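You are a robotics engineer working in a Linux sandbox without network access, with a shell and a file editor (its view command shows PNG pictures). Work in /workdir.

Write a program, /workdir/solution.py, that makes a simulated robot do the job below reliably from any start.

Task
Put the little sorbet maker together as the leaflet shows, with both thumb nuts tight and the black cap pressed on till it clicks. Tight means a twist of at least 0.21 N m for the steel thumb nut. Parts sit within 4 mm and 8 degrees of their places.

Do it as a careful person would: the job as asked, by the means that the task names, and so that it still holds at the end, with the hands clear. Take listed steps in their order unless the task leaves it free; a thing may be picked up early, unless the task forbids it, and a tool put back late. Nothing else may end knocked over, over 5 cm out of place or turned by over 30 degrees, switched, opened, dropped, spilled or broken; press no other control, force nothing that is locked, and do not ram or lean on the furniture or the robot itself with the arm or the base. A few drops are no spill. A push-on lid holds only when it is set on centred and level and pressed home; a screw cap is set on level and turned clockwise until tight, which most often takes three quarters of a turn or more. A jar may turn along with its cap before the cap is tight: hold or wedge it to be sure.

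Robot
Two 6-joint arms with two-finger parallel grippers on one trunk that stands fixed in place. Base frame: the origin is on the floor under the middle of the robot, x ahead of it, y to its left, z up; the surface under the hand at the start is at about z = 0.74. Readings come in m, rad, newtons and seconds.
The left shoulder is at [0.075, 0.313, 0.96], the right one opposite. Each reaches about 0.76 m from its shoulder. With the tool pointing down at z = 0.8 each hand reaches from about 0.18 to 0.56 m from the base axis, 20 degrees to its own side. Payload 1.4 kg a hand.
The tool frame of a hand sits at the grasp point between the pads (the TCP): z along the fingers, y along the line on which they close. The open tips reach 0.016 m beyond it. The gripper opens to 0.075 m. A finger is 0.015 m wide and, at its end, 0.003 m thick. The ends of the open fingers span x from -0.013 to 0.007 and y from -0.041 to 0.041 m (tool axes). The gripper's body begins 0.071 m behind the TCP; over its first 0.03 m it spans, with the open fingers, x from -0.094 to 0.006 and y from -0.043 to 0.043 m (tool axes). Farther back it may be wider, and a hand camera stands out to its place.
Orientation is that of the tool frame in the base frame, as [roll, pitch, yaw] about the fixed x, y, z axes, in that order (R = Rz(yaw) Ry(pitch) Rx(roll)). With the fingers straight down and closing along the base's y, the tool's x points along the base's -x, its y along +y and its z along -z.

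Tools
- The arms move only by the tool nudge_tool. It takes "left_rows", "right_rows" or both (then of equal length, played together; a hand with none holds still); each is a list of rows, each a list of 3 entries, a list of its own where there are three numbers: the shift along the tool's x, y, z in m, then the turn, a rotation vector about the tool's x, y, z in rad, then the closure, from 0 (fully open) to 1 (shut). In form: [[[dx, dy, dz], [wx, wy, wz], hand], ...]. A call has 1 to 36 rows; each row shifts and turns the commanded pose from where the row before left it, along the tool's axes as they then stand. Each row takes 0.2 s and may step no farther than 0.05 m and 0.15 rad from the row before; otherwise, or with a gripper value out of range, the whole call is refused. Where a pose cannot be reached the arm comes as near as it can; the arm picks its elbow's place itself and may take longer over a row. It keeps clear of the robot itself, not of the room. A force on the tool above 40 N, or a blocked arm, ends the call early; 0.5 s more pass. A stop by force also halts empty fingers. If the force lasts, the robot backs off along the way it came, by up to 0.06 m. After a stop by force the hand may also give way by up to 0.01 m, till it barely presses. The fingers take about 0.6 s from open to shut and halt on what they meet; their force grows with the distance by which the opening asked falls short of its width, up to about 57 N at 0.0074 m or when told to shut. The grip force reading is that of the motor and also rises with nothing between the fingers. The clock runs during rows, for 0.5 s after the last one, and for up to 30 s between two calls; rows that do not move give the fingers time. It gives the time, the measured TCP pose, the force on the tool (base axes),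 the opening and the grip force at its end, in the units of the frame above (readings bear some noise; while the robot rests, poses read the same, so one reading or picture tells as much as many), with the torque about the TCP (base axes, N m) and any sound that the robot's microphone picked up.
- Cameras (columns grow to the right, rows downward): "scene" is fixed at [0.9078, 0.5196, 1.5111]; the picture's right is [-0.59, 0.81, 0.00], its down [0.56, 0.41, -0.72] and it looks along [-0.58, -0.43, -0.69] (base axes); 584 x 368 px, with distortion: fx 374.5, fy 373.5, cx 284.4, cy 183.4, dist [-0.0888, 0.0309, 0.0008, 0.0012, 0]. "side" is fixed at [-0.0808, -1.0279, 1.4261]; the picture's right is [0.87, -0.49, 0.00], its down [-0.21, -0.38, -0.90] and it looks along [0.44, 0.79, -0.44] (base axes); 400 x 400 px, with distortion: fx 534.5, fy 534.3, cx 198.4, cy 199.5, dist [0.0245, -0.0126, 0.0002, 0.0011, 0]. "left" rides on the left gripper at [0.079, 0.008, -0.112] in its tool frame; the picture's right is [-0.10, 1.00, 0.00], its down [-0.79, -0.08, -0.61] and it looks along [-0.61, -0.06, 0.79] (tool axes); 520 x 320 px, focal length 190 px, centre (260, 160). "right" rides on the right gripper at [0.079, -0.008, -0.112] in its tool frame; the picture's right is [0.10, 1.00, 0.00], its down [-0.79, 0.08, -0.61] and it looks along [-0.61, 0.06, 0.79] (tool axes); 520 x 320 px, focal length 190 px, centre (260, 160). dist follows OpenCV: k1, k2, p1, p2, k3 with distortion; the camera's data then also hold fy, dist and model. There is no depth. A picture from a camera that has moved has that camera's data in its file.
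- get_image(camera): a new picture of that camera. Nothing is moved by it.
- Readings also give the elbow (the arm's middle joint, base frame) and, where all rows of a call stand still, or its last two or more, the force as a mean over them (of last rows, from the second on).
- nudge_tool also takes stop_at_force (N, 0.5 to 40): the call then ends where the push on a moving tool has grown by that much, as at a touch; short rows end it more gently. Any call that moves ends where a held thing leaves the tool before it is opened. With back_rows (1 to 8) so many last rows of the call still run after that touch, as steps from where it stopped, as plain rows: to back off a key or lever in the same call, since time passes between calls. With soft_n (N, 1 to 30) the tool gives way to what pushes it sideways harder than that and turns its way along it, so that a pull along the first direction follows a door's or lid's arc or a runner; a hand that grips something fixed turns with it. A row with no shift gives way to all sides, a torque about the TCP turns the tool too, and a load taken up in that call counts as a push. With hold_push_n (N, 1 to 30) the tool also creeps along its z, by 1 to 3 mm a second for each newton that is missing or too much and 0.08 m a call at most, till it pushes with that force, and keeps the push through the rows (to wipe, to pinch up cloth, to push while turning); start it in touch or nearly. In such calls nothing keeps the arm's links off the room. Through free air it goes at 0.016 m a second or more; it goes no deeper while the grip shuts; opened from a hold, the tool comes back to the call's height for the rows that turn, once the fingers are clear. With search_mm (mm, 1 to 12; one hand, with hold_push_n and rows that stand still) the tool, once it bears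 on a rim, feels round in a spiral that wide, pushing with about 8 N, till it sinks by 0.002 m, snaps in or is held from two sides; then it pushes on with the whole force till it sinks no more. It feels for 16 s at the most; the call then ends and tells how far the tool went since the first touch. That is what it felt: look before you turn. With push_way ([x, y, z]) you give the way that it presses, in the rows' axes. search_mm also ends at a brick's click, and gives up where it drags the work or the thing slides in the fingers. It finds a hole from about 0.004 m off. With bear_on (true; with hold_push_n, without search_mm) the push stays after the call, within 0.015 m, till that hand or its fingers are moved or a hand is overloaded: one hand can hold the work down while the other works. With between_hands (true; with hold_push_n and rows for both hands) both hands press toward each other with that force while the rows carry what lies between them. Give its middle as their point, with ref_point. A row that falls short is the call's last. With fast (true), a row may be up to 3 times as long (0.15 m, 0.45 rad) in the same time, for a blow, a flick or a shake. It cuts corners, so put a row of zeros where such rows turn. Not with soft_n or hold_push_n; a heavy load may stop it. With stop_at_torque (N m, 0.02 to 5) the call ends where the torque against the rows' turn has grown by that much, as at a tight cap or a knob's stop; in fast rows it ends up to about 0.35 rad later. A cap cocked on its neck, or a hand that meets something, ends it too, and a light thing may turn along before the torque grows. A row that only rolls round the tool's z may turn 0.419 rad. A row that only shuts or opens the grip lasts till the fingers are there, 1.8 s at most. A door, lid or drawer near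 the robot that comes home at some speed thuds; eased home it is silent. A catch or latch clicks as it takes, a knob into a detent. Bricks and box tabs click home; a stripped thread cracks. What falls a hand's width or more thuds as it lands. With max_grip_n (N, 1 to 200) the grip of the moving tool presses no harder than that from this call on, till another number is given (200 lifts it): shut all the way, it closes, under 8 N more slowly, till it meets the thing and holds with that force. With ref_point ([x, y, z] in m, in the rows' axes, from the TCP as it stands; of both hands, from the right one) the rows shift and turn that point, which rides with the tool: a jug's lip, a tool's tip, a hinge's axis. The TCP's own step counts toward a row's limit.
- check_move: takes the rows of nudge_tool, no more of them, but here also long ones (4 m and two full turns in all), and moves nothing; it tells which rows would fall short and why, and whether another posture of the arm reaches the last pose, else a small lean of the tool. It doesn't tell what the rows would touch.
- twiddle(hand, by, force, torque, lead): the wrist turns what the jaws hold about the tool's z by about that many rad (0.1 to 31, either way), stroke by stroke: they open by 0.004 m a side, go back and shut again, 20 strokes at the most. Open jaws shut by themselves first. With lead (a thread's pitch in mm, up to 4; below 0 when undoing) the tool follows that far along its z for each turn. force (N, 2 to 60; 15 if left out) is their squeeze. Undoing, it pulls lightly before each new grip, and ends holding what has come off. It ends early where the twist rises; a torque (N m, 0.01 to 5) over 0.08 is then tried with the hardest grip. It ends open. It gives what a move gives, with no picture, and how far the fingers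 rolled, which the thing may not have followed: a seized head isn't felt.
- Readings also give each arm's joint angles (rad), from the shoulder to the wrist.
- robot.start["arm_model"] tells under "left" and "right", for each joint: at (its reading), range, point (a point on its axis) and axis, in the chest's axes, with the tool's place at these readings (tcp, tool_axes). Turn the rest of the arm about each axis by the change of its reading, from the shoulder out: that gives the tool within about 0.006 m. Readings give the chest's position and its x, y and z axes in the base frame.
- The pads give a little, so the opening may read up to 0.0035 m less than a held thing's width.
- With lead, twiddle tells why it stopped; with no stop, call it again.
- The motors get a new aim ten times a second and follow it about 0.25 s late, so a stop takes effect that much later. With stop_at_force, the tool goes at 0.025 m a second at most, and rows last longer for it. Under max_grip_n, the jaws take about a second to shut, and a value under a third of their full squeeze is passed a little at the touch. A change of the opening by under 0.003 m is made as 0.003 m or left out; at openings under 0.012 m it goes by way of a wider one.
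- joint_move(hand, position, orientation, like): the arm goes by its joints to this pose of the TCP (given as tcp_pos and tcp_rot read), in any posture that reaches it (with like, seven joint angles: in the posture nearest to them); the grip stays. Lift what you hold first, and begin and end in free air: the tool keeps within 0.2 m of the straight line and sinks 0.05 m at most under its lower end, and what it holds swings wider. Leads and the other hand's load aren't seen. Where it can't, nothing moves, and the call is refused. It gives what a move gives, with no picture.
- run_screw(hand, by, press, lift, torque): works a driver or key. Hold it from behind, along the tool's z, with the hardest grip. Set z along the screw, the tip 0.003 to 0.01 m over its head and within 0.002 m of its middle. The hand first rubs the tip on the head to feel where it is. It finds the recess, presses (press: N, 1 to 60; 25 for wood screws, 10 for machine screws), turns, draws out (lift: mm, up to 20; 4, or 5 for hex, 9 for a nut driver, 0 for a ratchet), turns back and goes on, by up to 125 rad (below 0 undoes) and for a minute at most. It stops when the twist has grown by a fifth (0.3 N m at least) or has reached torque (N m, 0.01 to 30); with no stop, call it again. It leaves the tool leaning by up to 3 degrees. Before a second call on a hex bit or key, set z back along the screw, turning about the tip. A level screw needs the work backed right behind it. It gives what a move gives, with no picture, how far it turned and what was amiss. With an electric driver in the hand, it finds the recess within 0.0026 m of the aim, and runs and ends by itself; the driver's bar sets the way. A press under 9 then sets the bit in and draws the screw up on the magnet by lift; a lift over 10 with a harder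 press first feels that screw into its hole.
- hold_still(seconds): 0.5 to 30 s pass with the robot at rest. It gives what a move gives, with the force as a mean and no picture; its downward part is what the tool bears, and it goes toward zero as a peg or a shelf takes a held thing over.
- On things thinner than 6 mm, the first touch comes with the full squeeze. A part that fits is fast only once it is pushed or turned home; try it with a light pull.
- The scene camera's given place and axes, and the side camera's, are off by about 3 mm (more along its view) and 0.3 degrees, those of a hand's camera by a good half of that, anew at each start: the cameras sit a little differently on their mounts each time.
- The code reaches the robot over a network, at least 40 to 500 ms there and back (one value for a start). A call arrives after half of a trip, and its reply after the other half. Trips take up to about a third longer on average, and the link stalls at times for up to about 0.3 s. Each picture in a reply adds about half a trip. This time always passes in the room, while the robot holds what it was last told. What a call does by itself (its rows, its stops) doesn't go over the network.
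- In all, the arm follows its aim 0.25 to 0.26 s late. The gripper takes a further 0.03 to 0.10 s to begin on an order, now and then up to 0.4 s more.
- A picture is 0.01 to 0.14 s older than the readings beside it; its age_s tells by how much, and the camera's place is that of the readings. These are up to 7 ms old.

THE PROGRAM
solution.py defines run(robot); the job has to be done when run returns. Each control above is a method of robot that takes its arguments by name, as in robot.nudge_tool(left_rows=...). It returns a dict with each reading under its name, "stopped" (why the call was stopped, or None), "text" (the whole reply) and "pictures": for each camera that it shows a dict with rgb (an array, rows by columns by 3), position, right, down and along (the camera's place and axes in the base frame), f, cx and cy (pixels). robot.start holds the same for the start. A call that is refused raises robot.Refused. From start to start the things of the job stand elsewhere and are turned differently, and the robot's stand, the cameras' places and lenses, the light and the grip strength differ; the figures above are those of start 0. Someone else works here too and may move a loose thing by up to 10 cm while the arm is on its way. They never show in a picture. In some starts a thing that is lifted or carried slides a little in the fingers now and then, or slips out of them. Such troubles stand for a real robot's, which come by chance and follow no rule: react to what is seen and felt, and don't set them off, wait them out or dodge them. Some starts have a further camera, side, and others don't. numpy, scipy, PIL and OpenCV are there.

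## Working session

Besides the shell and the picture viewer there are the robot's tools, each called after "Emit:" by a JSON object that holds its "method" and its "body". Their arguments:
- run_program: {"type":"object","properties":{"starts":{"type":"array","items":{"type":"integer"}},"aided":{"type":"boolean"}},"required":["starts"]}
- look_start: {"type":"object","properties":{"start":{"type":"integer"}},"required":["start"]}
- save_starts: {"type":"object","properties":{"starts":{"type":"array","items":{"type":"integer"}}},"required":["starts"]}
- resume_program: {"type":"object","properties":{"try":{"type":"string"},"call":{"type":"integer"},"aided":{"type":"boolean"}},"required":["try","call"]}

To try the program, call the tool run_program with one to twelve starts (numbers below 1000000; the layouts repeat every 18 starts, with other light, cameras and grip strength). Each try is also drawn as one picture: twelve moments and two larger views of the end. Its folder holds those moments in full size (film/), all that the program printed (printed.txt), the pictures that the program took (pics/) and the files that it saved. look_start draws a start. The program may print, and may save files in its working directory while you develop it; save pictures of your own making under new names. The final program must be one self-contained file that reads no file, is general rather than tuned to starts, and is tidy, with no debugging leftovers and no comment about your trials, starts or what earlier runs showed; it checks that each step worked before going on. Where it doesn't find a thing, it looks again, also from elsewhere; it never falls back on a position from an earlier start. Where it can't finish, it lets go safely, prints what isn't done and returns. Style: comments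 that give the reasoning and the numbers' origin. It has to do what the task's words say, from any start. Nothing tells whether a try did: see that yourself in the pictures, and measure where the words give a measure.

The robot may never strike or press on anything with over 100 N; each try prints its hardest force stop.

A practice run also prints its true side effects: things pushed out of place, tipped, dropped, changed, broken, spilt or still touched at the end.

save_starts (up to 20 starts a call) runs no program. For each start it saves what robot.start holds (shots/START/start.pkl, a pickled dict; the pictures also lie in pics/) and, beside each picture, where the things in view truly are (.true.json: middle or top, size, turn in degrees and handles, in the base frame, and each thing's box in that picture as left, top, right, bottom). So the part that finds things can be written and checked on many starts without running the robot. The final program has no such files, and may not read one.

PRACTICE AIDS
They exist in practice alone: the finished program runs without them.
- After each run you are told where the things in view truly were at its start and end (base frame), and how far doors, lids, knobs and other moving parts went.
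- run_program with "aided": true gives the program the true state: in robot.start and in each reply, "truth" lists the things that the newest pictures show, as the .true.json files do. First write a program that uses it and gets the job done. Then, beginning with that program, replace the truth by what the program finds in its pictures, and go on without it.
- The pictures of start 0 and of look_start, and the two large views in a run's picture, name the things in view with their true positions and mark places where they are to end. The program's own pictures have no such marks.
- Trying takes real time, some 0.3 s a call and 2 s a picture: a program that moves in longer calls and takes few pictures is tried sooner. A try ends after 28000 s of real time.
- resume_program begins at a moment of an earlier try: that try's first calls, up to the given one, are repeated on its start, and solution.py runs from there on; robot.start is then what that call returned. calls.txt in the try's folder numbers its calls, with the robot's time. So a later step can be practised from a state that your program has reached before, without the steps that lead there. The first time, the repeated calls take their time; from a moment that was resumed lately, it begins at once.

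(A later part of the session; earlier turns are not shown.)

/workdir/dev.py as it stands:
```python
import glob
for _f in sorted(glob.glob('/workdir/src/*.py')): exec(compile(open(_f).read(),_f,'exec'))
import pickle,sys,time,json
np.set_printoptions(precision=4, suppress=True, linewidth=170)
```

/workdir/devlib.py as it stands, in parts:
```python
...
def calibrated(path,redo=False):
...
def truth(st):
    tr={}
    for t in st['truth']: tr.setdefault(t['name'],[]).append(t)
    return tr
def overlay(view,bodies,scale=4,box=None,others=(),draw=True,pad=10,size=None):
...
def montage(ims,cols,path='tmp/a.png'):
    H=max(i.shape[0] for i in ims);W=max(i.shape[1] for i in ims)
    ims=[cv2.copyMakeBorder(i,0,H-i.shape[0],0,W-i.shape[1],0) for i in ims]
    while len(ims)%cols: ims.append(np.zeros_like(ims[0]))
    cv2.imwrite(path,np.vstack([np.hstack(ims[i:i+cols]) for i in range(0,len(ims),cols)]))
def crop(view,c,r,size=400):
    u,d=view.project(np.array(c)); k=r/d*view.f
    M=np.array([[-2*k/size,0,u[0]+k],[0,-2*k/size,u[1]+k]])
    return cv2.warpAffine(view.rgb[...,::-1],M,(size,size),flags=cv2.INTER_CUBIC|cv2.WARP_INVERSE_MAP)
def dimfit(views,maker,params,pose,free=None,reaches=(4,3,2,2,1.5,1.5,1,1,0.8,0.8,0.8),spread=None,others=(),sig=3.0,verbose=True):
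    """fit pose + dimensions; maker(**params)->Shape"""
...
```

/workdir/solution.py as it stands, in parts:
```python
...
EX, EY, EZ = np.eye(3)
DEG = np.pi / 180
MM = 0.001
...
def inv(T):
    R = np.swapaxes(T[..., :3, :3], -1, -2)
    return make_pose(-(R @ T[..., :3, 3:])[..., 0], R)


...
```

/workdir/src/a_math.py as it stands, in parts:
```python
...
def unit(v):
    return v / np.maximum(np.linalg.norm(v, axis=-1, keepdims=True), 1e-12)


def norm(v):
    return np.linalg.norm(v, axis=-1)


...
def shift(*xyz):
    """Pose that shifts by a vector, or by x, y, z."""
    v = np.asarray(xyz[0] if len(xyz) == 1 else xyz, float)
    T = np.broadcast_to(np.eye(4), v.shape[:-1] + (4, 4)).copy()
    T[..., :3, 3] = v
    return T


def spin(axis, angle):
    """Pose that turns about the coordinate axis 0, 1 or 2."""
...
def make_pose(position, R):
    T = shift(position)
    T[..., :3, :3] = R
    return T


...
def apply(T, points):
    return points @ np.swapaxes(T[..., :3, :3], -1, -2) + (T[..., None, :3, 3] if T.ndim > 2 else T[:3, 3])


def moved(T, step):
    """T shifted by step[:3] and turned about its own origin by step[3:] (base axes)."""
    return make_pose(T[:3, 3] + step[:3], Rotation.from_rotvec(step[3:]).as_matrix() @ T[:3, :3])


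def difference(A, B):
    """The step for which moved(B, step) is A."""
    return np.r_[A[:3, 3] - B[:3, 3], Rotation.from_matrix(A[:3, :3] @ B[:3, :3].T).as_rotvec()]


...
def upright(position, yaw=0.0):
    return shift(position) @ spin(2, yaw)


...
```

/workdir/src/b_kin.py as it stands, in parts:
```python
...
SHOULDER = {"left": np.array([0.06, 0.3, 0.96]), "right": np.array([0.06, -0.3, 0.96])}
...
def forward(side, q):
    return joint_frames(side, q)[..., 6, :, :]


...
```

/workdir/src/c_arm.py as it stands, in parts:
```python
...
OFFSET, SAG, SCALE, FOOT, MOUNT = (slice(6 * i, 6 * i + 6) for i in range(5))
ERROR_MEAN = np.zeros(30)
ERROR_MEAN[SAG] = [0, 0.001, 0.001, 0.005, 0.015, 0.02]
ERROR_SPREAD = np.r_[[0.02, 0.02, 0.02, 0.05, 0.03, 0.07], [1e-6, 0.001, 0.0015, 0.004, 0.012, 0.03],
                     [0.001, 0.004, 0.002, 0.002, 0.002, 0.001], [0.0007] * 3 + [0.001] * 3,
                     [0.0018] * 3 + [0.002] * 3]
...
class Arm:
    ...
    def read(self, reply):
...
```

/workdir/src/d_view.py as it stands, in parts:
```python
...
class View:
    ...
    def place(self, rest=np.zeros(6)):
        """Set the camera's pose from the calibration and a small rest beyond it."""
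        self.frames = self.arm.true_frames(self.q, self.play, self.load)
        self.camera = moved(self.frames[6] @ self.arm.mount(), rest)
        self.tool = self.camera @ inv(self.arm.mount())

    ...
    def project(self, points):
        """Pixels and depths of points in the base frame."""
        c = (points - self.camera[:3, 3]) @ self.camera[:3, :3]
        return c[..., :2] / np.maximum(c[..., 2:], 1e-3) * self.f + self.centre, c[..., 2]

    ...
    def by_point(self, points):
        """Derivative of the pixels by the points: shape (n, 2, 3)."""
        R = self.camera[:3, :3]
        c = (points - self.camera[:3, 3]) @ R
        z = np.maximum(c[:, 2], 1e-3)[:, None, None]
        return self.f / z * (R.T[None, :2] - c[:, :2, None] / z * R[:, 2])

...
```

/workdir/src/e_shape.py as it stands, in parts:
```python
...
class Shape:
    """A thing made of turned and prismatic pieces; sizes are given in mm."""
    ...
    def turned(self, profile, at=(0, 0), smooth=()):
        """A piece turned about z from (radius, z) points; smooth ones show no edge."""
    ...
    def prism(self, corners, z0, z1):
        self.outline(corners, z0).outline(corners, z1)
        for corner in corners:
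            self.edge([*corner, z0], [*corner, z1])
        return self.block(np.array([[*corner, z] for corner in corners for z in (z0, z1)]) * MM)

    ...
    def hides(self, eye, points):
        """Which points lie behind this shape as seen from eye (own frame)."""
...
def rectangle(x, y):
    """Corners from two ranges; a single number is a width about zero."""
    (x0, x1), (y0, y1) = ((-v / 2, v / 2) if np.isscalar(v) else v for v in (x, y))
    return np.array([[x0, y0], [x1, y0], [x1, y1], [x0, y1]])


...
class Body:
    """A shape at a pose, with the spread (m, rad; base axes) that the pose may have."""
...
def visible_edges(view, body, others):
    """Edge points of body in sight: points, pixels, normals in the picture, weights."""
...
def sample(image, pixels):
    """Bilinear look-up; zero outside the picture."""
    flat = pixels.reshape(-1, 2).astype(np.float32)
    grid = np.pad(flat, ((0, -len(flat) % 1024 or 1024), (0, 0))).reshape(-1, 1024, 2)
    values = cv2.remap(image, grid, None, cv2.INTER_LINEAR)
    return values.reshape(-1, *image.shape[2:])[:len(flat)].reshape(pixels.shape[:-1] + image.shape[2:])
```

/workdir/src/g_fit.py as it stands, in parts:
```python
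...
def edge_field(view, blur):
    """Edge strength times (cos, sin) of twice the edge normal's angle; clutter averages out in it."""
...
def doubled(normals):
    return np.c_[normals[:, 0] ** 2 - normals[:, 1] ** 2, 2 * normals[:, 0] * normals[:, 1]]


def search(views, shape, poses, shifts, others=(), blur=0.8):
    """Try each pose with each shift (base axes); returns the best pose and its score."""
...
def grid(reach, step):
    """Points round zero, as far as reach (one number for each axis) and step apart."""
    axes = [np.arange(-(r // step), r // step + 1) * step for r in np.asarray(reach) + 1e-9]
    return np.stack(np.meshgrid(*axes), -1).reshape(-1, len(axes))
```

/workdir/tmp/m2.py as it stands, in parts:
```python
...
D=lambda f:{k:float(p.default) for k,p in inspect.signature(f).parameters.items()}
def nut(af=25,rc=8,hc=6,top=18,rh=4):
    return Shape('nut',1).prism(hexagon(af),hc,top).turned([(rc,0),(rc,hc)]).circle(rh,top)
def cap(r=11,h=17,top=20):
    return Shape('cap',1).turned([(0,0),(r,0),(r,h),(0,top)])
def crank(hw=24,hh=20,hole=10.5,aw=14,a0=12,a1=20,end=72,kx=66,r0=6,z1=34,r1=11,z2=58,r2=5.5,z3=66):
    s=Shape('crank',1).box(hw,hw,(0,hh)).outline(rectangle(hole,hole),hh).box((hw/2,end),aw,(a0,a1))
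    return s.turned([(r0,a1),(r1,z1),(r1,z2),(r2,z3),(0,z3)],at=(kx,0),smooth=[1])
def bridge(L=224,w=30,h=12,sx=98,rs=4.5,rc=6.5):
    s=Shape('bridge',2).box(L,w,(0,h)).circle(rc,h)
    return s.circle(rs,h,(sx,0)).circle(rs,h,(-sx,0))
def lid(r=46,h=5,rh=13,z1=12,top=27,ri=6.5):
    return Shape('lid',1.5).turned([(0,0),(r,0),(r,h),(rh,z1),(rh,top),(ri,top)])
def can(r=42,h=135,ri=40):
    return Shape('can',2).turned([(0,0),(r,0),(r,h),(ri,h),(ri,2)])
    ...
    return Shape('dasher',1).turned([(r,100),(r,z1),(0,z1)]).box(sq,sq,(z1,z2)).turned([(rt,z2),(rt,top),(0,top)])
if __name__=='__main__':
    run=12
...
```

```bash
cd /workdir; cat > tmp/m4.py <<'E'
import sys; sys.path.insert(0,'/workdir'); sys.path.insert(0,'/workdir/tmp')
from devlib import *
import dev
from m2 import *
sh={'iron bridge':bridge(rs=4.8,rc=7),'can lid':lid(h=11,rh=14,z1=11.1,ri=6.7),'little cream can':can(),'little crank':crank(hh=18,hole=10,a0=11,a1=17,end=73.5),'shaft cap':cap(h=16,r=10.8),'steel thumb nut':nut(rc=9,hc=7)}
ERROR_SPREAD[FOOT]=[.008]*3+[.01]*3
for path in sys.argv[1:]:
    st,A,V=calibrated(f'runs/{path}/log.pkl',redo=True); tr=truth(st)
    X=[];Y=[]
    for name,S in sh.items():
      for t in tr[name]:
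        if t['tilt']>0: continue
        P=upright(np.r_[t['centre'][:2],t['foot_top_z'][0]],t['yaw']*DEG+(30*DEG if 'nut' in name else 0))@shift(-0.0325*(name=='little crank'),0,0)
        vs=sorted(V,key=lambda v:-visible_edges(v,Body(S,P),[])[3].sum())[:10]
        P1,s=search(vs,S,[P@spin(2,a*DEG) for a in(-2,0,2)],grid([.022]*3,.0015))
        b=Body(S,P1,[.01]*3+[.05,.05,.1]); fit(vs,[b])
        if b.score>0.55:
            h=np.array([0,0,t['size'][2]]); X.append(apply(P,h));Y.append(apply(b.pose,h))
            if 'bridge' in name:
                for k in(-.1,.1): X.append(apply(P,h+[k,0,0]));Y.append(apply(b.pose,h+[k,0,0]))
    X=np.array(X);Y=np.array(Y); R=Rotation.align_vectors(X-X.mean(0),Y-Y.mean(0))[0].as_matrix(); G=make_pose(X.mean(0)-R@Y.mean(0),R)
    print('n',len(X),'resid',norm(apply(G,Y)-X)*1e3,'scale',np.sqrt(((Y-Y.mean(0))**2).sum()/((X-X.mean(0))**2).sum()))
    for a in A.values():
        F=shift(SHOULDER[a.side]); a.errors[FOOT]=difference(G@moved(F,a.errors[FOOT]),F)
        print('  off',a.errors[OFFSET]*1e3,'foot',a.errors[FOOT]*1e3,'mount',a.errors[MOUNT]*1e3); print('      sag',a.errors[SAG]*1e3,'scale',a.errors[SCALE]*1e3)
        d=[]
        for v in V:
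            if v.arm is a: v.place(v.rest); d.append(difference(v.tool,forward(a.side,v.q)))
        print('      tcp true-read',np.mean(d,0)*1e3,np.std(d,0)*1e3,'rest',np.std([v.rest for v in V if v.arm is a],0)*1e3)
    pickle.dump(([a.errors for a in A.values()],[v.rest for v in V]),open(f'runs/{path}/cal.pkl','wb'))
E
python3 tmp/m4.py 009_start12 005_start0 005_start1 005_start9 005_start16 | grep -v '^ [ 0-9]*[0-9]\]*$'|cut -c1-200
```

```text
runs/009_start12/log.pkl 16.108269214630127 [ 44  40  58  86  56  64  86  73  57  95  66  90  65  81 127  76 140  66  91  56 106 155  59 143  58  50  74  52 155 155 113 117 168 111 155 153 113  39  34
n 9 resid [0.6467 0.7049 0.593  0.3029 0.4028 0.5812 0.9    0.8751 0.7686] scale 1.000608968987917
  off [ -9.3069  11.5614   4.8325 -25.9994   7.0654   6.7533] foot [ -6.0921  -1.2534   0.4056   0.3337 -23.8541   8.0784] mount [ 2.8187  1.3784 -1.6626  0.872  -2.3236 -0.1863]
      sag [-0.      0.737   0.056   4.6947 15.5506 20.1757] scale [ 1.8983 -1.1106 -0.342  -0.2799 -0.1556 -0.7529]
      tcp true-read [ -1.9749  -1.327    2.4191   8.7652 -24.4394  -5.1397] [1.0734 1.4029 1.1565 2.0324 2.7826 3.562 ] rest [0.2724 0.255  0.2559 0.4638 0.361  0.82  ]
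  off [-8.1369 11.6488 -3.796  44.6075  9.133   2.6723] foot [  9.5363  -1.7089  -3.0686  -2.3374 -24.2107   8.3389] mount [-0.5829  1.0557  1.6339  2.5957  2.6235 -0.1575]
      sag [ 0.      0.7779  0.6017  7.2167 17.017  20.8604] scale [ 0.7817 -0.8625 -0.4126 -1.1734 -0.1792  0.2906]
      tcp true-read [ -0.9572  -3.0495  -4.3185 -11.9308  40.8931   1.3025] [ 1.009   2.7299  2.8868 15.515   3.6503  2.5743] rest [0.2411 0.2388 0.2425 0.6023 0.586  0.3693]
runs/005_start0/log.pkl 15.846513271331787 [166 132 218 163 176 213 168 164 222 206 179 139 122 109 255 124 160 245 191 137 171 220 170 126 178 157 129 176 139 142  94 184  66 133 138 200 103  39 197 
n 7 resid [0.5231 0.7995 0.2935 0.5873 1.0885 0.6869 1.3895] scale 0.9997013057552726
  off [  2.1185  -7.8502 -14.5831  66.2269   4.2777 -63.313 ] foot [ 10.8783   2.7477  -7.3256  -1.4511 -14.7484  -6.5674] mount [ 3.1277  0.2763 -3.7528  3.6056 -0.1756 -0.0636]
      sag [-0.      0.9817  1.3303  5.0376 16.338   9.7641] scale [ 0.5623 -1.6789 -0.1329 -0.3208 -0.4582 -0.0918]
      tcp true-read [-3.7423  3.4178 -4.8947 -6.4011 44.6312 51.6993] [ 2.1907  6.4324  2.3319 26.5546 16.1969  6.0914] rest [0.276  0.2716 0.3012 0.6288 0.4601 0.4745]
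  off [ 0.4993 -2.5991  2.7346 25.1286 33.1621  6.5222] foot [  5.143   -3.6768  -5.4222   0.8425 -17.7541  -6.9526] mount [-0.7706 -1.4923  0.6434 -0.3085 -0.6454  0.2379]
      sag [-0.      0.449   0.2115  6.117  18.2916 13.1899] scale [-0.814   0.4118 -1.0275 -0.2455 -0.1957  0.0338]
      tcp true-read [-3.2214 -3.0048 -2.377  20.2715 20.291  -0.0412] [ 1.0061  3.5786  1.5939 14.6067  9.2265  6.251 ] rest [0.2501 0.2203 0.2344 0.5338 0.4952 0.8125]
runs/005_start1/log.pkl 24.194391012191772 [203 175 266 236 236 299 287 190 270 291 253 174 173 153 249 173 216 288 235 174 272 257 234 201 231 246 151 207 153 168 123 200  85 162 156 209 106  61 172 
n 8 resid [0.6694 0.6027 0.7423 0.7497 0.304  0.5581 1.1651 1.0201] scale 1.0016209748670677
  off [12.4469  4.3677 -8.601  73.6547  9.3551 42.5261] foot [ 13.1673  -2.9937 -10.1587  -0.1754 -29.7357  -7.7534] mount [-1.4744 -1.3867  0.3734  2.6691 -2.1917  0.2347]
      sag [-0.      0.809   0.5239  4.592  18.224  36.4998] scale [ 0.5506 -0.7479  0.4062  0.175  -0.2634 -0.0597]
      tcp true-read [ -1.7121   5.1232  -7.6622  43.2935  34.8702 -27.7157] [ 4.3091  6.4667  2.8979 32.7851 21.5685  5.2514] rest [0.4001 0.295  0.3266 0.6124 0.5105 0.5379]
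  off [ 6.7002  9.424  -3.8101 -1.4114 17.0277 98.9171] foot [ -3.724   -6.484   -6.6821   1.5275 -37.9722  -9.1602] mount [-0.3825 -2.0075  0.3725 -1.0378  0.6589  0.385 ]
      sag [-0.      0.9403  1.1562  5.9394 18.0277 25.5281] scale [ 0.3469 -1.7418  0.2168  1.5956 -0.2176 -0.1073]
      tcp true-read [ -8.098   -1.879   -0.5367  42.6429   5.5585 -80.3078] [ 2.4814  1.478   1.9385 23.8542 26.9614 12.838 ] rest [0.2549 0.2158 0.2268 0.5255 0.3838 0.4456]
runs/005_start9/log.pkl 33.43425107002258 [180 174 305 249 259 309 252 199 285 264 228 181 170 147 307 210 229 299 228 157 284 287 185 189 244 227 234 275 243 274 138 233 127 223 212 230 184 124 207 2
n 7 resid [0.5989 0.8588 0.4731 1.0478 1.4092 0.5571 0.8511] scale 0.998932128515317
  off [-1.967   4.1602  7.2625 -9.4124  2.64   -6.6969] foot [ -1.1428   0.0689  -1.4275  -2.7656 -26.5588   1.6464] mount [-0.3336 -0.2326 -2.2864 -0.5817 -0.1183  0.038 ]
      sag [-0.      0.8279  1.094   3.3477 17.5432 12.7762] scale [-0.3732 -1.8844 -1.3915 -0.7502 -1.5914 -0.0936]
      tcp true-read [ -2.7062   0.3755   0.0873   0.8647 -12.0959   6.9999] [0.7175 0.8147 1.2777 6.8545 3.2194 2.7473] rest [0.3007 0.509  0.2162 0.7273 0.7637 1.5186]
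  off [-4.6075 10.7507 -6.2504 29.0469 19.3312 75.5356] foot [  3.6953  -4.9779  -2.463   -3.2779 -25.7703   0.9786] mount [ 0.005  -1.9538 -1.7171  0.8261  0.9219  0.3463]
      sag [ 0.      0.7614  0.4956  5.582  18.5615 49.2947] scale [-0.4907 -0.7473 -1.0249  0.2739 -0.352   0.0182]
      tcp true-read [ -4.4558  -2.3782  -0.5743  24.8499  34.1399 -61.9404] [ 1.7319  2.8915  2.1036 27.1955 20.8022 10.6432] rest [0.3043 0.3325 0.2283 0.5488 0.6334 1.2125]
runs/005_start16/log.pkl 11.80645227432251 [ 70 116 195 185 137 203 191 115 222 138 145 107  97  76 220 160 160 215 131 114 194 151 100  98 127 137 118 171 124 139  62 174  75 126  98 155  92  39 141 
n 7 resid [0.8249 0.7549 1.2736 0.6896 1.2749 0.7132 0.3533] scale 1.0030839843354857
  off [ 3.8621  7.7195 -3.9744 15.1454 -4.3052 45.7   ] foot [  0.4467  -1.2687  -2.1225   1.1612 -22.2322  -0.8766] mount [ 1.0293 -0.6363  2.1761  0.254  -0.2936  0.1534]
      sag [ 0.      0.9266 -0.0747  5.6675 18.6325 21.7957] scale [ 0.579  -1.0666  0.4596  0.2735  0.2096  0.4328]
      tcp true-read [ -2.7291   1.2686  -0.3633  23.1835  -0.84   -37.3469] [ 1.5385  1.5323  1.6529 14.8711 13.4577  3.9737] rest [0.2086 0.4128 0.2733 0.4847 0.4715 0.9578]
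  off [-3.8387  0.5079  1.7806 -6.8803 34.7931 35.2435] foot [ -0.7525  -5.6427   1.0145  -3.8018 -15.8089  -2.855 ] mount [ 0.2005  1.1152 -0.7394  1.0989 -3.2045 -0.1468]
      sag [ 0.      0.8858  1.0889  6.0674 19.4466 29.5205] scale [-0.0385 -0.5942 -0.6763 -0.3388  0.0118 -0.181 ]
      tcp true-read [ -3.1433  -1.5258   1.7509  31.8922   9.3874 -23.0853] [ 1.4069  1.3151  1.7087 10.7247 15.7067  8.6386] rest [0.2627 0.308  0.2967 0.6187 0.7472 1.0973]
```

```bash
cd /workdir
python3 - <<'E'
import re
s=open('/workdir/src/c_arm.py').read()
s=s.replace("""[0.0007] * 3 + [0.001] * 3,""","""[0.008, 0.004, 0.004, 0.003, 0.008, 0.004],""")
s=s.replace("""ERROR_MEAN[SAG] = [0, 0.001, 0.001, 0.005, 0.015, 0.02]
""","""ERROR_MEAN[SAG] = [0, 0.0008, 0.0007, 0.0055, 0.017, 0.022]
ERROR_MEAN[FOOT] = [0.003, -0.002, -0.003, 0, -0.024, 0]
""")
open('/workdir/src/c_arm.py','w').write(s)
E
cat > tmp/m5.py <<'E'
import sys; sys.path.insert(0,'/workdir'); sys.path.insert(0,'/workdir/tmp')
from devlib import *
from m2 import *
def pail(r0=70,r1=81,h=146,ri=72.5,sx=98,top=197,bz=173,b0=162,bw=31,x0=78.5,x1=113,x2=88,lw=24,bl=90,rs=4):
    s=Shape('pail',2).turned([(0,0),(r0,0),(r1,h),(ri,h),(ri-r1+r0,10)])
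    for k in(1,-1):
        s.box(sorted((k*x0,k*x1)),bw,(b0,bz)).box(sorted((k*x0,k*x2)),lw,(bl,b0)).turned([(rs,bz),(rs,top),(0,top)],at=(k*sx,0))
    return s
st,A,V=calibrated(f'runs/009_start12/log.pkl'); tr=truth(st); T=lambda *t:[v for v in V if v.tag in t]
t=tr['little sorbet pail'][0]; P=upright(np.r_[t['centre'][:2],0.74],t['yaw']*DEG); vs=T('pail','stud')
b,p=dimfit(vs,pail,D(pail),P,spread=[.001,.001,.0005,.003,.003,.01],reaches=(3,3,2,2,2,1.5,1.5,1,1,.8,.8))
montage([overlay(vs[i],[b],size=650) for i in (1,4,8,10)],2)
E
python3 tmp/m5.py
```

```text
pos [0.4785 0.0157 0.7386] yaw -9.6 tilt 0.1 score 0.47 r0=72.01(0.10) r1=77.89(0.07) h=146.50(0.19) ri=73.58(0.07) sx=98.27(0.09) top=197.47(0.22) bz=172.72(0.20) b0=159.25(0.20) bw=28.32(0.06) x0=79.69(0.08) x1=112.55(0.10) x2=89.74(0.09) lw=28.50(0.09) bl=87.41(0.31) rs=3.98(0.02)
```

View /workdir/tmp/a.png

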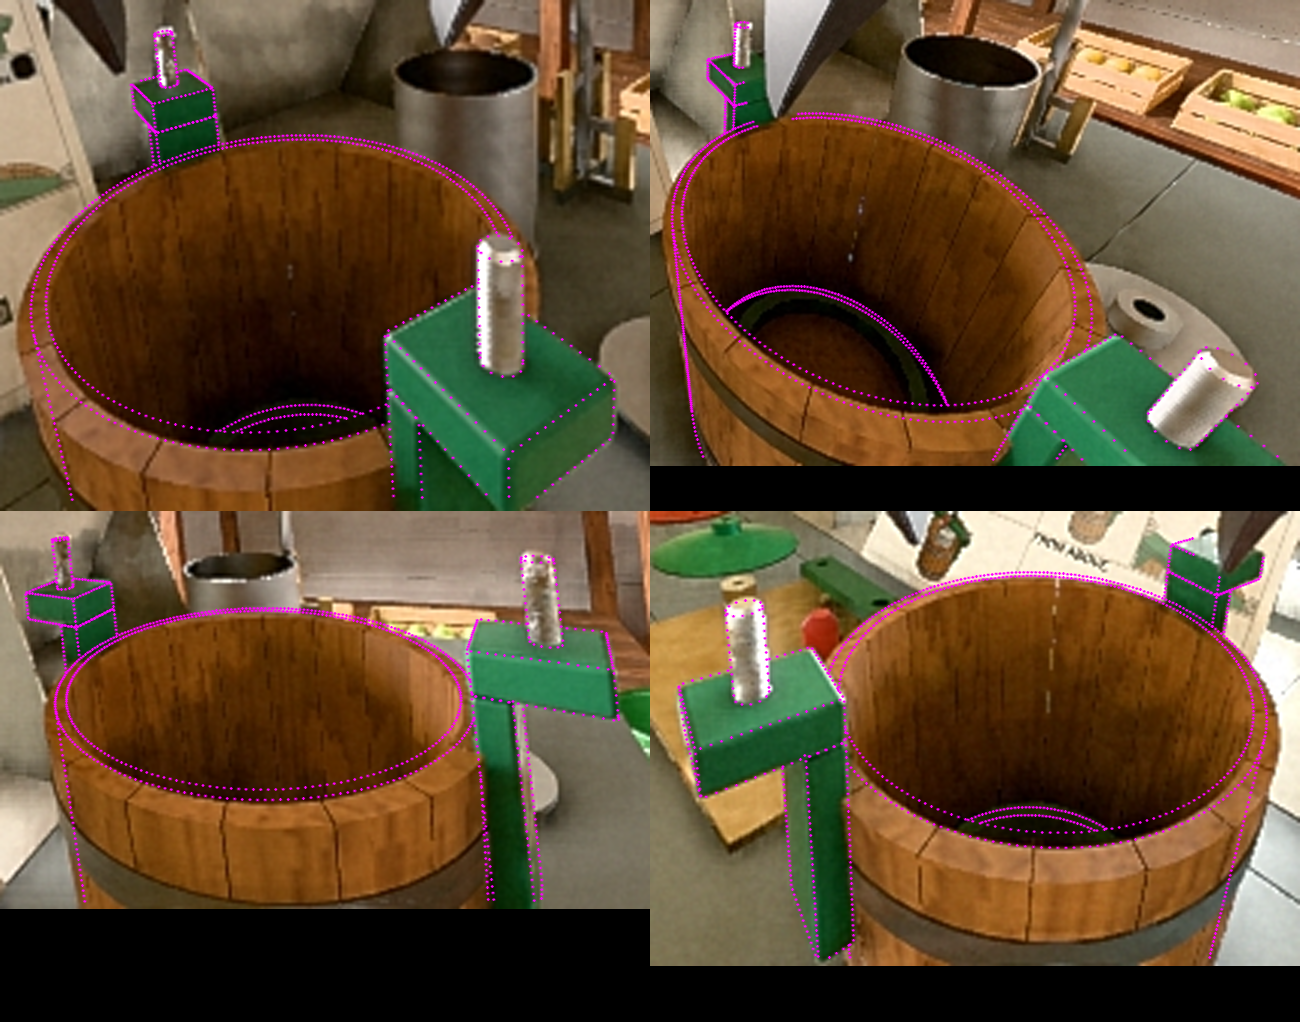

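```bash
cd /workdir; cat > tmp/m6.py <<'E'
import sys; sys.path.insert(0,'/workdir'); sys.path.insert(0,'/workdir/tmp')
from devlib import *
from m2 import *
def ears():
    s=Shape('pail',2)
    for k in(1,-1):
        s.box(sorted((k*80,k*113)),28.5,(159,172)).box(sorted((k*80,k*89)),28.5,(87,159)).turned([(4,172),(4,197),(0,197)],at=(k*98,0))
    return s
def rz(items,R,Z,hider=None):
    ang=np.arange(90)*4*DEG; ring=np.c_[np.cos(ang),np.sin(ang),0*ang]; S=np.zeros((len(Z),len(R))); W=S+0
    for pose,vs in items:
        loc=(R[None,:,None,None]*ring+Z[:,None,None,None]*EZ)*MM
        pts=apply(pose,loc.reshape(-1,3)); tan=np.tile(np.cross(EZ,ring)@pose[:3,:3].T,(len(R)*len(Z),1))
        for v in vs:
            px,d=v.project(pts); al=(v.by_point(pts)@tan[...,None])[...,0]; w=(sample(v.clear,px)>.99)*(d>.03)*np.minimum(norm(al),1000.)/1000
            if hider is not None: w=w*~hider.hides(apply(inv(pose),v.camera[:3,3]),loc.reshape(-1,3))
            s=(sample(edge_field(v,0.3),px)*doubled(unit(al)[:,::-1]*[1,-1])).sum(1)
            S+=(s*w).reshape(len(Z),len(R),-1).sum(2); W+=w.reshape(len(Z),len(R),-1).sum(2)
    return S/(W+0.1*W.max())
def show(S,R,Z,k=5):
    im=cv2.applyColorMap(np.uint8(np.clip(S/S.max(),0,1)*255),cv2.COLORMAP_INFERNO)[::-1]; st=R[1]-R[0]
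    im=cv2.resize(im,None,fx=k*st,fy=k*st,interpolation=cv2.INTER_CUBIC)
    for r in R[R%10==0]: cv2.putText(im,'|%d'%r,(int((r-R[0]+st/2)*k)-2,im.shape[0]-3),0,.35,(255,255,255))
    for z in Z[Z%10==0]: cv2.putText(im,'_%d'%z,(0,int((Z[-1]-z+st/2)*k)),0,.35,(255,255,255))
    m=(S==cv2.dilate(S,np.ones((5,5))))&(S>0.3*S.max()); print(sorted([(R[j],Z[i],round(S[i,j],2)) for i,j in zip(*np.nonzero(m))],key=lambda x:-x[2])[:16].__repr__().replace('np.float64',''))
    return im
if __name__=='__main__':
  items={k:[] for k in('pail','lid','can')}
  for path in ['009_start12','005_start0','005_start1','005_start9','005_start16']:
    st,A,V=calibrated(f'runs/{path}/log.pkl'); tr=truth(st)
    for k,name,S in(('pail','little sorbet pail',ears()),('lid','can lid',lid(h=10.5,rh=14,z1=11,ri=6.7)),('can','little cream can',can())):
        t=tr[name][0]; P=upright(np.r_[t['centre'][:2],0.74],t['yaw']*DEG)
        vs=sorted(V,key=lambda v:-visible_edges(v,Body(S,P),[])[3].sum())[:14 if path[2]=='9' else 8]
        b=Body(S,P,[.001,.001,.0003,.002,.002,.01]); cams=fit(vs,[b],reaches=(1.5,1,1,.8)); print(path,k,round(b.score,2),difference(b.pose,P)*1e3)
        import copy; vs=[copy.copy(v) for v in vs]
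        for v,c in zip(vs,cams): v.camera=c
        items[k].append((b.pose,vs))
  R=np.arange(30,90,1.);Z=np.arange(-4,160,1.); a=show(rz(items['pail'],R,Z,Shape('h').turned([(67,0),(75,138)])),R,Z)
  R=np.arange(25,50,1.);Z=np.arange(-4,145,1.); c=show(rz(items['can'],R,Z,Shape('h').turned([(41,0),(41,132)])),R,Z)
  R=np.arange(2,52,.5);Z=np.arange(-4,32,.5); b=show(rz(items['lid'],R,Z),R,Z,8)
  montage([a,c,b],3)
E
python3 tmp/m6.py
```

```text
009_start12 pail 0.58 [-0.1535 -0.3665 -0.8297 -2.7538 -0.4059  6.7293]
009_start12 lid 0.63 [-0.0729  0.1019  0.3494  0.6102 -2.9979 -0.0072]
009_start12 can 0.69 [ 0.0808 -0.0964  0.0312  2.3779 -1.7587 -0.0014]
005_start0 pail 0.61 [-0.1093  0.4567 -0.3598  0.1339 -4.2689  0.4528]
005_start0 lid 0.64 [ 0.1514 -0.5528  0.0522 -0.6315 -2.5629  0.0041]
005_start0 can 0.72 [ 1.0646  1.1822 -0.2601  1.567  -7.3778 -0.0357]
005_start1 pail 0.59 [-0.7743  0.4294 -0.198   0.8683 -8.1229  2.1204]
005_start1 lid 0.72 [-0.0277 -0.4635  0.4835  0.5199 -8.571  -0.0108]
005_start1 can 0.63 [-0.1313 -0.1508 -0.0084  2.1181 -0.3811 -0.0073]
005_start9 pail 0.55 [ 0.0487 -0.4513 -0.5426 -0.6439 -7.1754 -4.4968]
005_start9 lid 0.44 [-0.3347 -0.6493  0.7616 -1.1563 -0.9825  0.0022]
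005_start9 can 0.62 [ 0.7951  0.36   -0.4076  0.0303 -6.505  -0.0201]
005_start16 pail 0.59 [-1.2738 -0.1949 -0.2399 -4.7236  5.5164 -8.0384]
005_start16 lid 0.74 [-0.53   -0.4987  0.2121 -3.3389 -0.0629  0.0062]
005_start16 can 0.71 [-0.1934 -0.6787  0.1363  2.1893 -2.5666 -0.0411]
[((74.0), (141.0), (0.47)), ((83.0), (141.0), (0.46)), ((74.0), (31.0), (0.38)), ((81.0), (120.0), (0.36)), ((51.0), (30.0), (0.34)), ((81.0), (106.0), (0.34)), ((73.0), (16.0), (0.27)), ((43.0), (30.0), (0.27)), ((72.0), (2.0), (0.25)), ((68.0), (9.0), (0.24)), ((43.0), (16.0), (0.24)), ((65.0), (14.0), (0.2)), ((37.0), (44.0), (0.19)), ((54.0), (16.0), (0.16)), ((77.0), (-3.0), (0.15))]
[((40.0), (135.0), (0.61)), ((42.0), (4.0), (0.32)), ((47.0), (-2.0), (0.26))]
[((6.5), (27.0), (0.57)), ((46.0), (10.5), (0.55)), ((14.0), (26.5), (0.39)), ((51.0), (5.0), (0.28)), ((10.5), (22.5), (0.21)), ((14.5), (11.5), (0.2)), ((50.0), (17.0), (0.19)), ((10.5), (31.5), (0.19)), ((20.0), (18.5), (0.18))]
```

View /workdir/tmp/a.png

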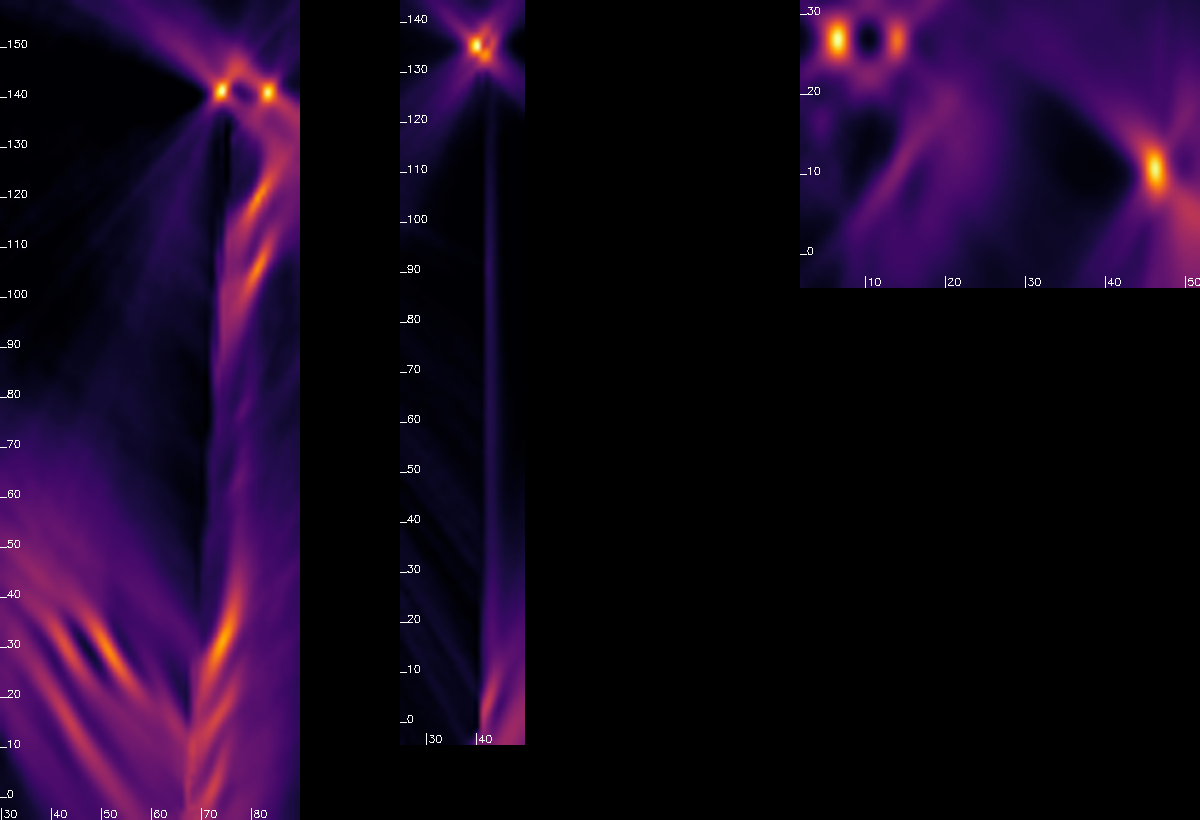

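```bash
cd /workdir; cat > tmp/m1.py <<'E'
import sys; sys.path.insert(0,'/workdir')
from devlib import *
ims=[]
for path in ['009_start12','009_start17','005_start9','005_start16','005_start0']:
    st,A,V=calibrated(f'runs/{path}/log.pkl'); tr=truth(st); c=np.array(tr['little dasher'][0]['centre'])-[0,0,0.045]
    vs=[v for v in V if (sample(v.clear,v.project(c+np.array([[0,0,-.06],[0,0,.06],[0,0,0]]))[0])>.9).all()]
    vs=sorted(vs,key=lambda v:v.project(c)[1]); print(path,tr['little dasher'][0],[round(v.project(c)[1],2) for v in vs[:3]])
    ims+=[crop(v,c,0.085,420) for v in vs[:2 if path[2]=='9' or '16' in path else 1]]
montage(ims[:6],3)
E
python3 tmp/m1.py
```

```text
Traceback (most recent call last):
  File "/workdir/tmp/m1.py", line 7, in <module>
    vs=sorted(vs,key=lambda v:v.project(c)[1]); print(path,tr['little dasher'][0],[round(v.project(c)[1],2) for v in vs[:3]])
                                                                                   ~~~~~^^^^^^^^^^^^^^^^^^^
TypeError: type numpy.ndarray doesn't define __round__ method
```

View /workdir/tmp/a.png

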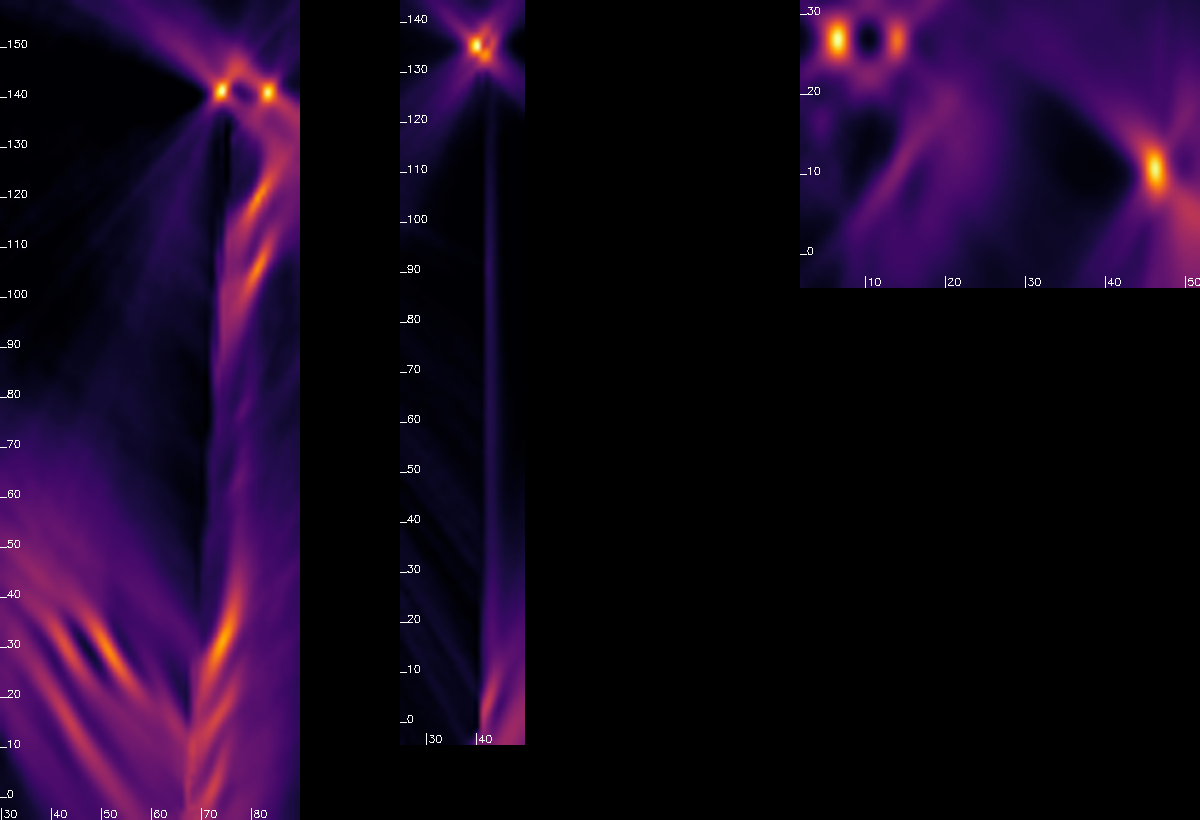

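```bash
cd /workdir; sed -i 's/round(v.project(c)\[1\],2)/round(float(v.project(c)[1]),2)/' tmp/m1.py; python3 tmp/m1.py
```

```text
009_start12 {'name': 'little dasher', 'centre': [0.538, -0.321, 0.838], 'size': [0.073, 0.073, 0.196], 'yaw': 91.0, 'tilt': 0, 'foot_top_z': [0.74, 0.936]} [0.22, 0.25, 0.26]
009_start17 {'name': 'little dasher', 'centre': [0.475, -0.329, 0.838], 'size': [0.073, 0.073, 0.196], 'yaw': -157.0, 'tilt': 0, 'foot_top_z': [0.74, 0.936]} [0.21, 0.24, 0.25]
005_start9 {'name': 'little dasher', 'centre': [0.339, -0.375, 0.838], 'size': [0.073, 0.073, 0.196], 'yaw': -116.0, 'tilt': 0, 'foot_top_z': [0.74, 0.936]} [0.23, 0.26, 0.27]
005_start16 {'name': 'little dasher', 'centre': [0.273, -0.444, 0.838], 'size': [0.073, 0.073, 0.196], 'yaw': 137.0, 'tilt': 0, 'foot_top_z': [0.74, 0.936]} [0.39, 0.42, 0.44]
005_start0 {'name': 'little dasher', 'centre': [0.48, -0.342, 0.838], 'size': [0.073, 0.073, 0.196], 'yaw': 96.0, 'tilt': 0, 'foot_top_z': [0.74, 0.936]} [0.26, 0.28, 0.3]
```

View /workdir/tmp/a.png

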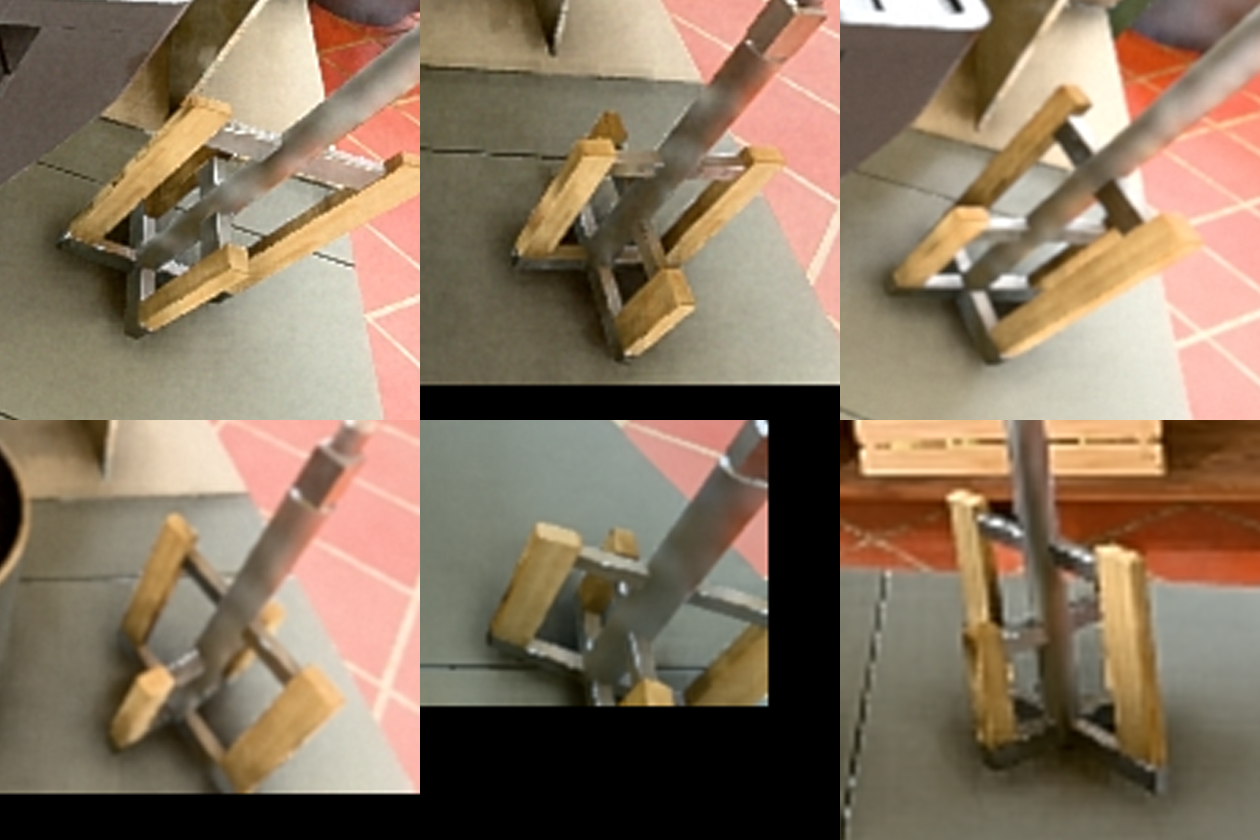

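```bash
cd /workdir; cat > tmp/m7.py <<'E'
import sys; sys.path.insert(0,'/workdir'); sys.path.insert(0,'/workdir/tmp')
from devlib import *
from m2 import D
def dasher(r=6,z1=164.5,sq=9,z2=184.6,rt=3.4,top=196,rb=29,bl=13,bt=7,ang=30,h1=100,h2=58,z0=7,rb2=29,ang2=30,fl=36,fw=6,fh=6,c1=6,c2=6):
    s=Shape('dasher',1.5).turned([(r,fh),(r,z1),(0,z1)]).box(sq,sq,(z1,z2)).turned([(rt,z2),(rt,top),(0,top)])
    for k in range(4):
        T=spin(2,k*90*DEG)@shift([rb,rb2][k%2],0,0)@spin(2,[ang,ang2][k%2]*DEG)
        s.prism(apply(T,np.c_[rectangle(bl,bt),np.zeros(4)])[:,:2],z0,[h1,h2][k%2])
    s.box(2*fl,fw,(0,fh)).box(fw,2*fl,(0,fh))
    return s
ims=[]
for path in ['009_start12','005_start9','005_start0']:
    st,A,V=calibrated(f'runs/{path}/log.pkl'); tr=truth(st); t=tr['little dasher'][0]; P=upright(np.r_[t['centre'][:2],0.74],t['yaw']*DEG)
    vs=sorted(V,key=lambda v:-visible_edges(v,Body(dasher(),P),[])[3].sum())[:10]
    if path[2]=='9':
        best=max(((search(vs[:5],dasher(ang=a,ang2=a,h1=h,h2=h2),[P],grid([.001]*3,.001))[1],a,h,h2) for a in(-45,-30,0,30,45) for h in(90,96,102,108) for h2 in (50,56,62))); print(best)
        p={**D(dasher),'ang':best[1],'ang2':best[1],'h1':best[2],'h2':best[3]}
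    b,p=dimfit(vs,dasher,p,P,[k for k in p if k not in('top','c1','c2')],spread=[.001,.001,.0005,.003,.003,.02],reaches=(2,2,1.5,1.5,1,1,.8,.8))
    ims+=[overlay(v,[b],size=560) for v in vs[:2]]
montage(ims[:3],3)
E
python3 tmp/m7.py
```

```text
(np.float64(0.20317456003774975), 0, 102, 62)
pos [ 0.5372 -0.3204  0.7395] yaw 90.9 tilt 0.1 score 0.69 r=5.83(0.02) z1=164.95(0.17) sq=8.98(0.08) z2=184.84(0.14) rt=3.23(0.07) rb=30.05(0.03) bl=11.63(0.04) bt=6.32(0.04) ang=-0.92(0.28) h1=102.64(0.11) h2=66.51(0.11) z0=12.94(0.12) rb2=30.19(0.05) ang2=0.44(0.26) fl=36.51(0.08) fw=2.50(0.10) fh=10.51(0.10)
pos [ 0.3386 -0.3746  0.7405] yaw -116.1 tilt 0.3 score 0.61 r=5.68(0.02) z1=163.62(0.14) sq=8.85(0.07) z2=184.30(0.15) rt=3.36(0.06) rb=30.14(0.04) bl=11.75(0.06) bt=6.42(0.05) ang=1.33(0.38) h1=103.78(0.14) h2=67.68(0.14) z0=14.88(0.21) rb2=30.04(0.05) ang2=-0.47(0.53) fl=36.59(0.11) fw=0.14(0.09) fh=9.43(0.15)
pos [ 0.4785 -0.3408  0.7398] yaw 96.1 tilt 0.3 score 0.67 r=5.68(0.03) z1=165.09(0.19) sq=8.95(0.09) z2=184.73(0.18) rt=3.34(0.08) rb=30.08(0.04) bl=11.67(0.06) bt=6.22(0.06) ang=0.04(0.42) h1=104.39(0.14) h2=68.46(0.15) z0=15.83(0.18) rb2=30.11(0.05) ang2=-1.53(0.44) fl=36.88(0.14) fw=0.00(0.08) fh=11.10(0.12)
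```

View /workdir/tmp/a.png

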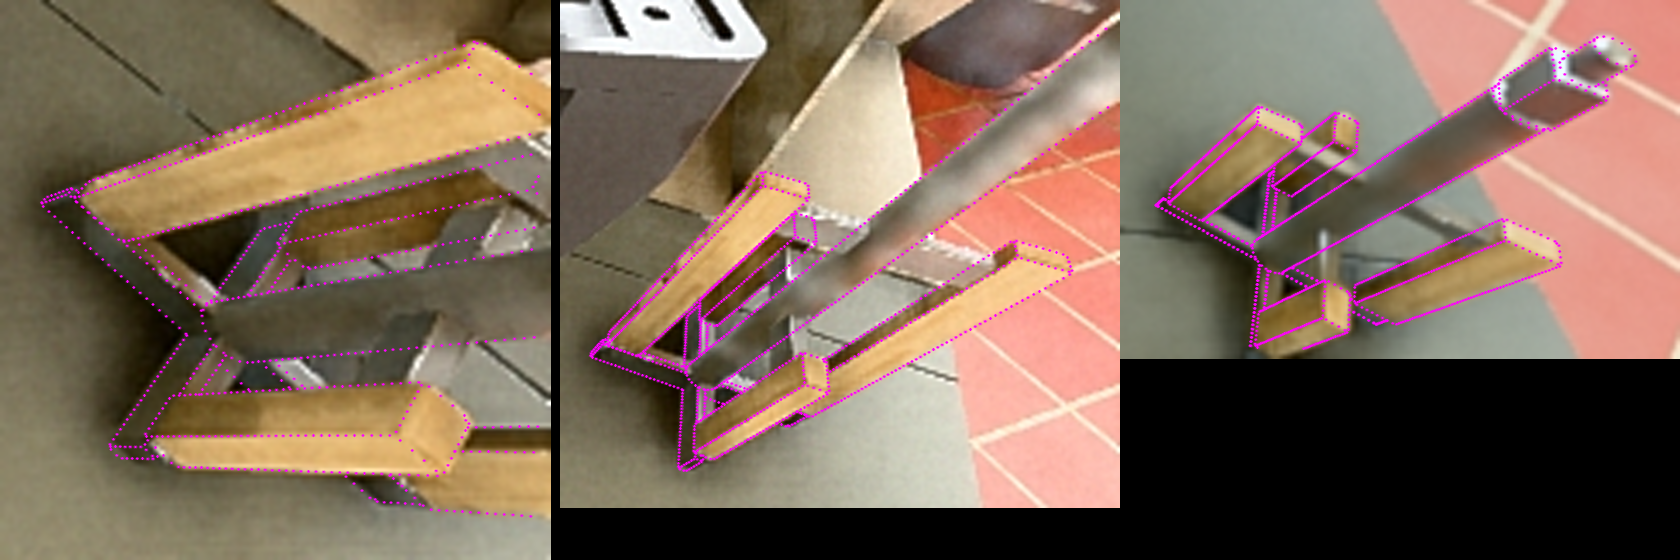

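```bash
cd /workdir
cat >> devlib.py <<'E'
def ortho(V,z,x0,x1,y0,y1,step=0.001,n=None):
    X,Y=np.meshgrid(np.arange(x1,x0,-step),np.arange(y1,y0,-step),indexing='ij'); P=np.dstack([X,Y,0*X+z]); S=[]
    for v in V:
        px,d=v.project(P); ok=(sample(v.clear,px)>.99)&(d>0.05)&(d<0.55)
        if ok.mean()>0.05: S.append(np.where(ok[...,None],sample(v.rgb,px).astype(np.float32),np.nan))
    import warnings; warnings.simplefilter('ignore')
    return np.nan_to_num(np.nanmedian(S,0)).astype(np.uint8)[...,::-1].copy()
E
cat > tmp/m8.py <<'E'
import sys; sys.path.insert(0,'/workdir')
from devlib import *
ims=[]
for path,z in [('009_start12',.748),('005_start0',.748),('005_start16',.748),('005_start9',.748)]:
    st,A,V=calibrated(f'runs/{path}/log.pkl'); tr=truth(st); c=np.array(tr['sorbet maker leaflet'][0]['centre'])-[.164,-.06,0]; print(c)
    im=ortho([v for v in V if v.arm.side=='left'],z,c[0]-.2,c[0]+.12,c[1]-.2,c[1]+.3,.0008)
    for k in np.arange(-.2,.31,.05):
        cv2.putText(im,'|%d'%round(k*1000),(int((.3-k)/.0008)-2,12),0,.4,(255,0,255)); cv2.putText(im,'_%d'%round(k*1000),(0,int((.12-k)/.0008)),0,.4,(255,0,255))
    ims.append(im)
montage(ims,2)
E
python3 tmp/m8.py
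```

```text
[0.565 0.277 0.873]Traceback (most recent call last):
  File "/workdir/tmp/m8.py", line 5, in <module>
    st,A,V=calibrated(f'runs/{path}/log.pkl'); tr=truth(st); c=np.array(tr['sorbet maker leaflet'][0]['centre'])-[.164,-.06,0]; print(c)
                                                                        ~~^^^^^^^^^^^^^^^^^^^^^^^^
KeyError: 'sorbet maker leaflet'
```

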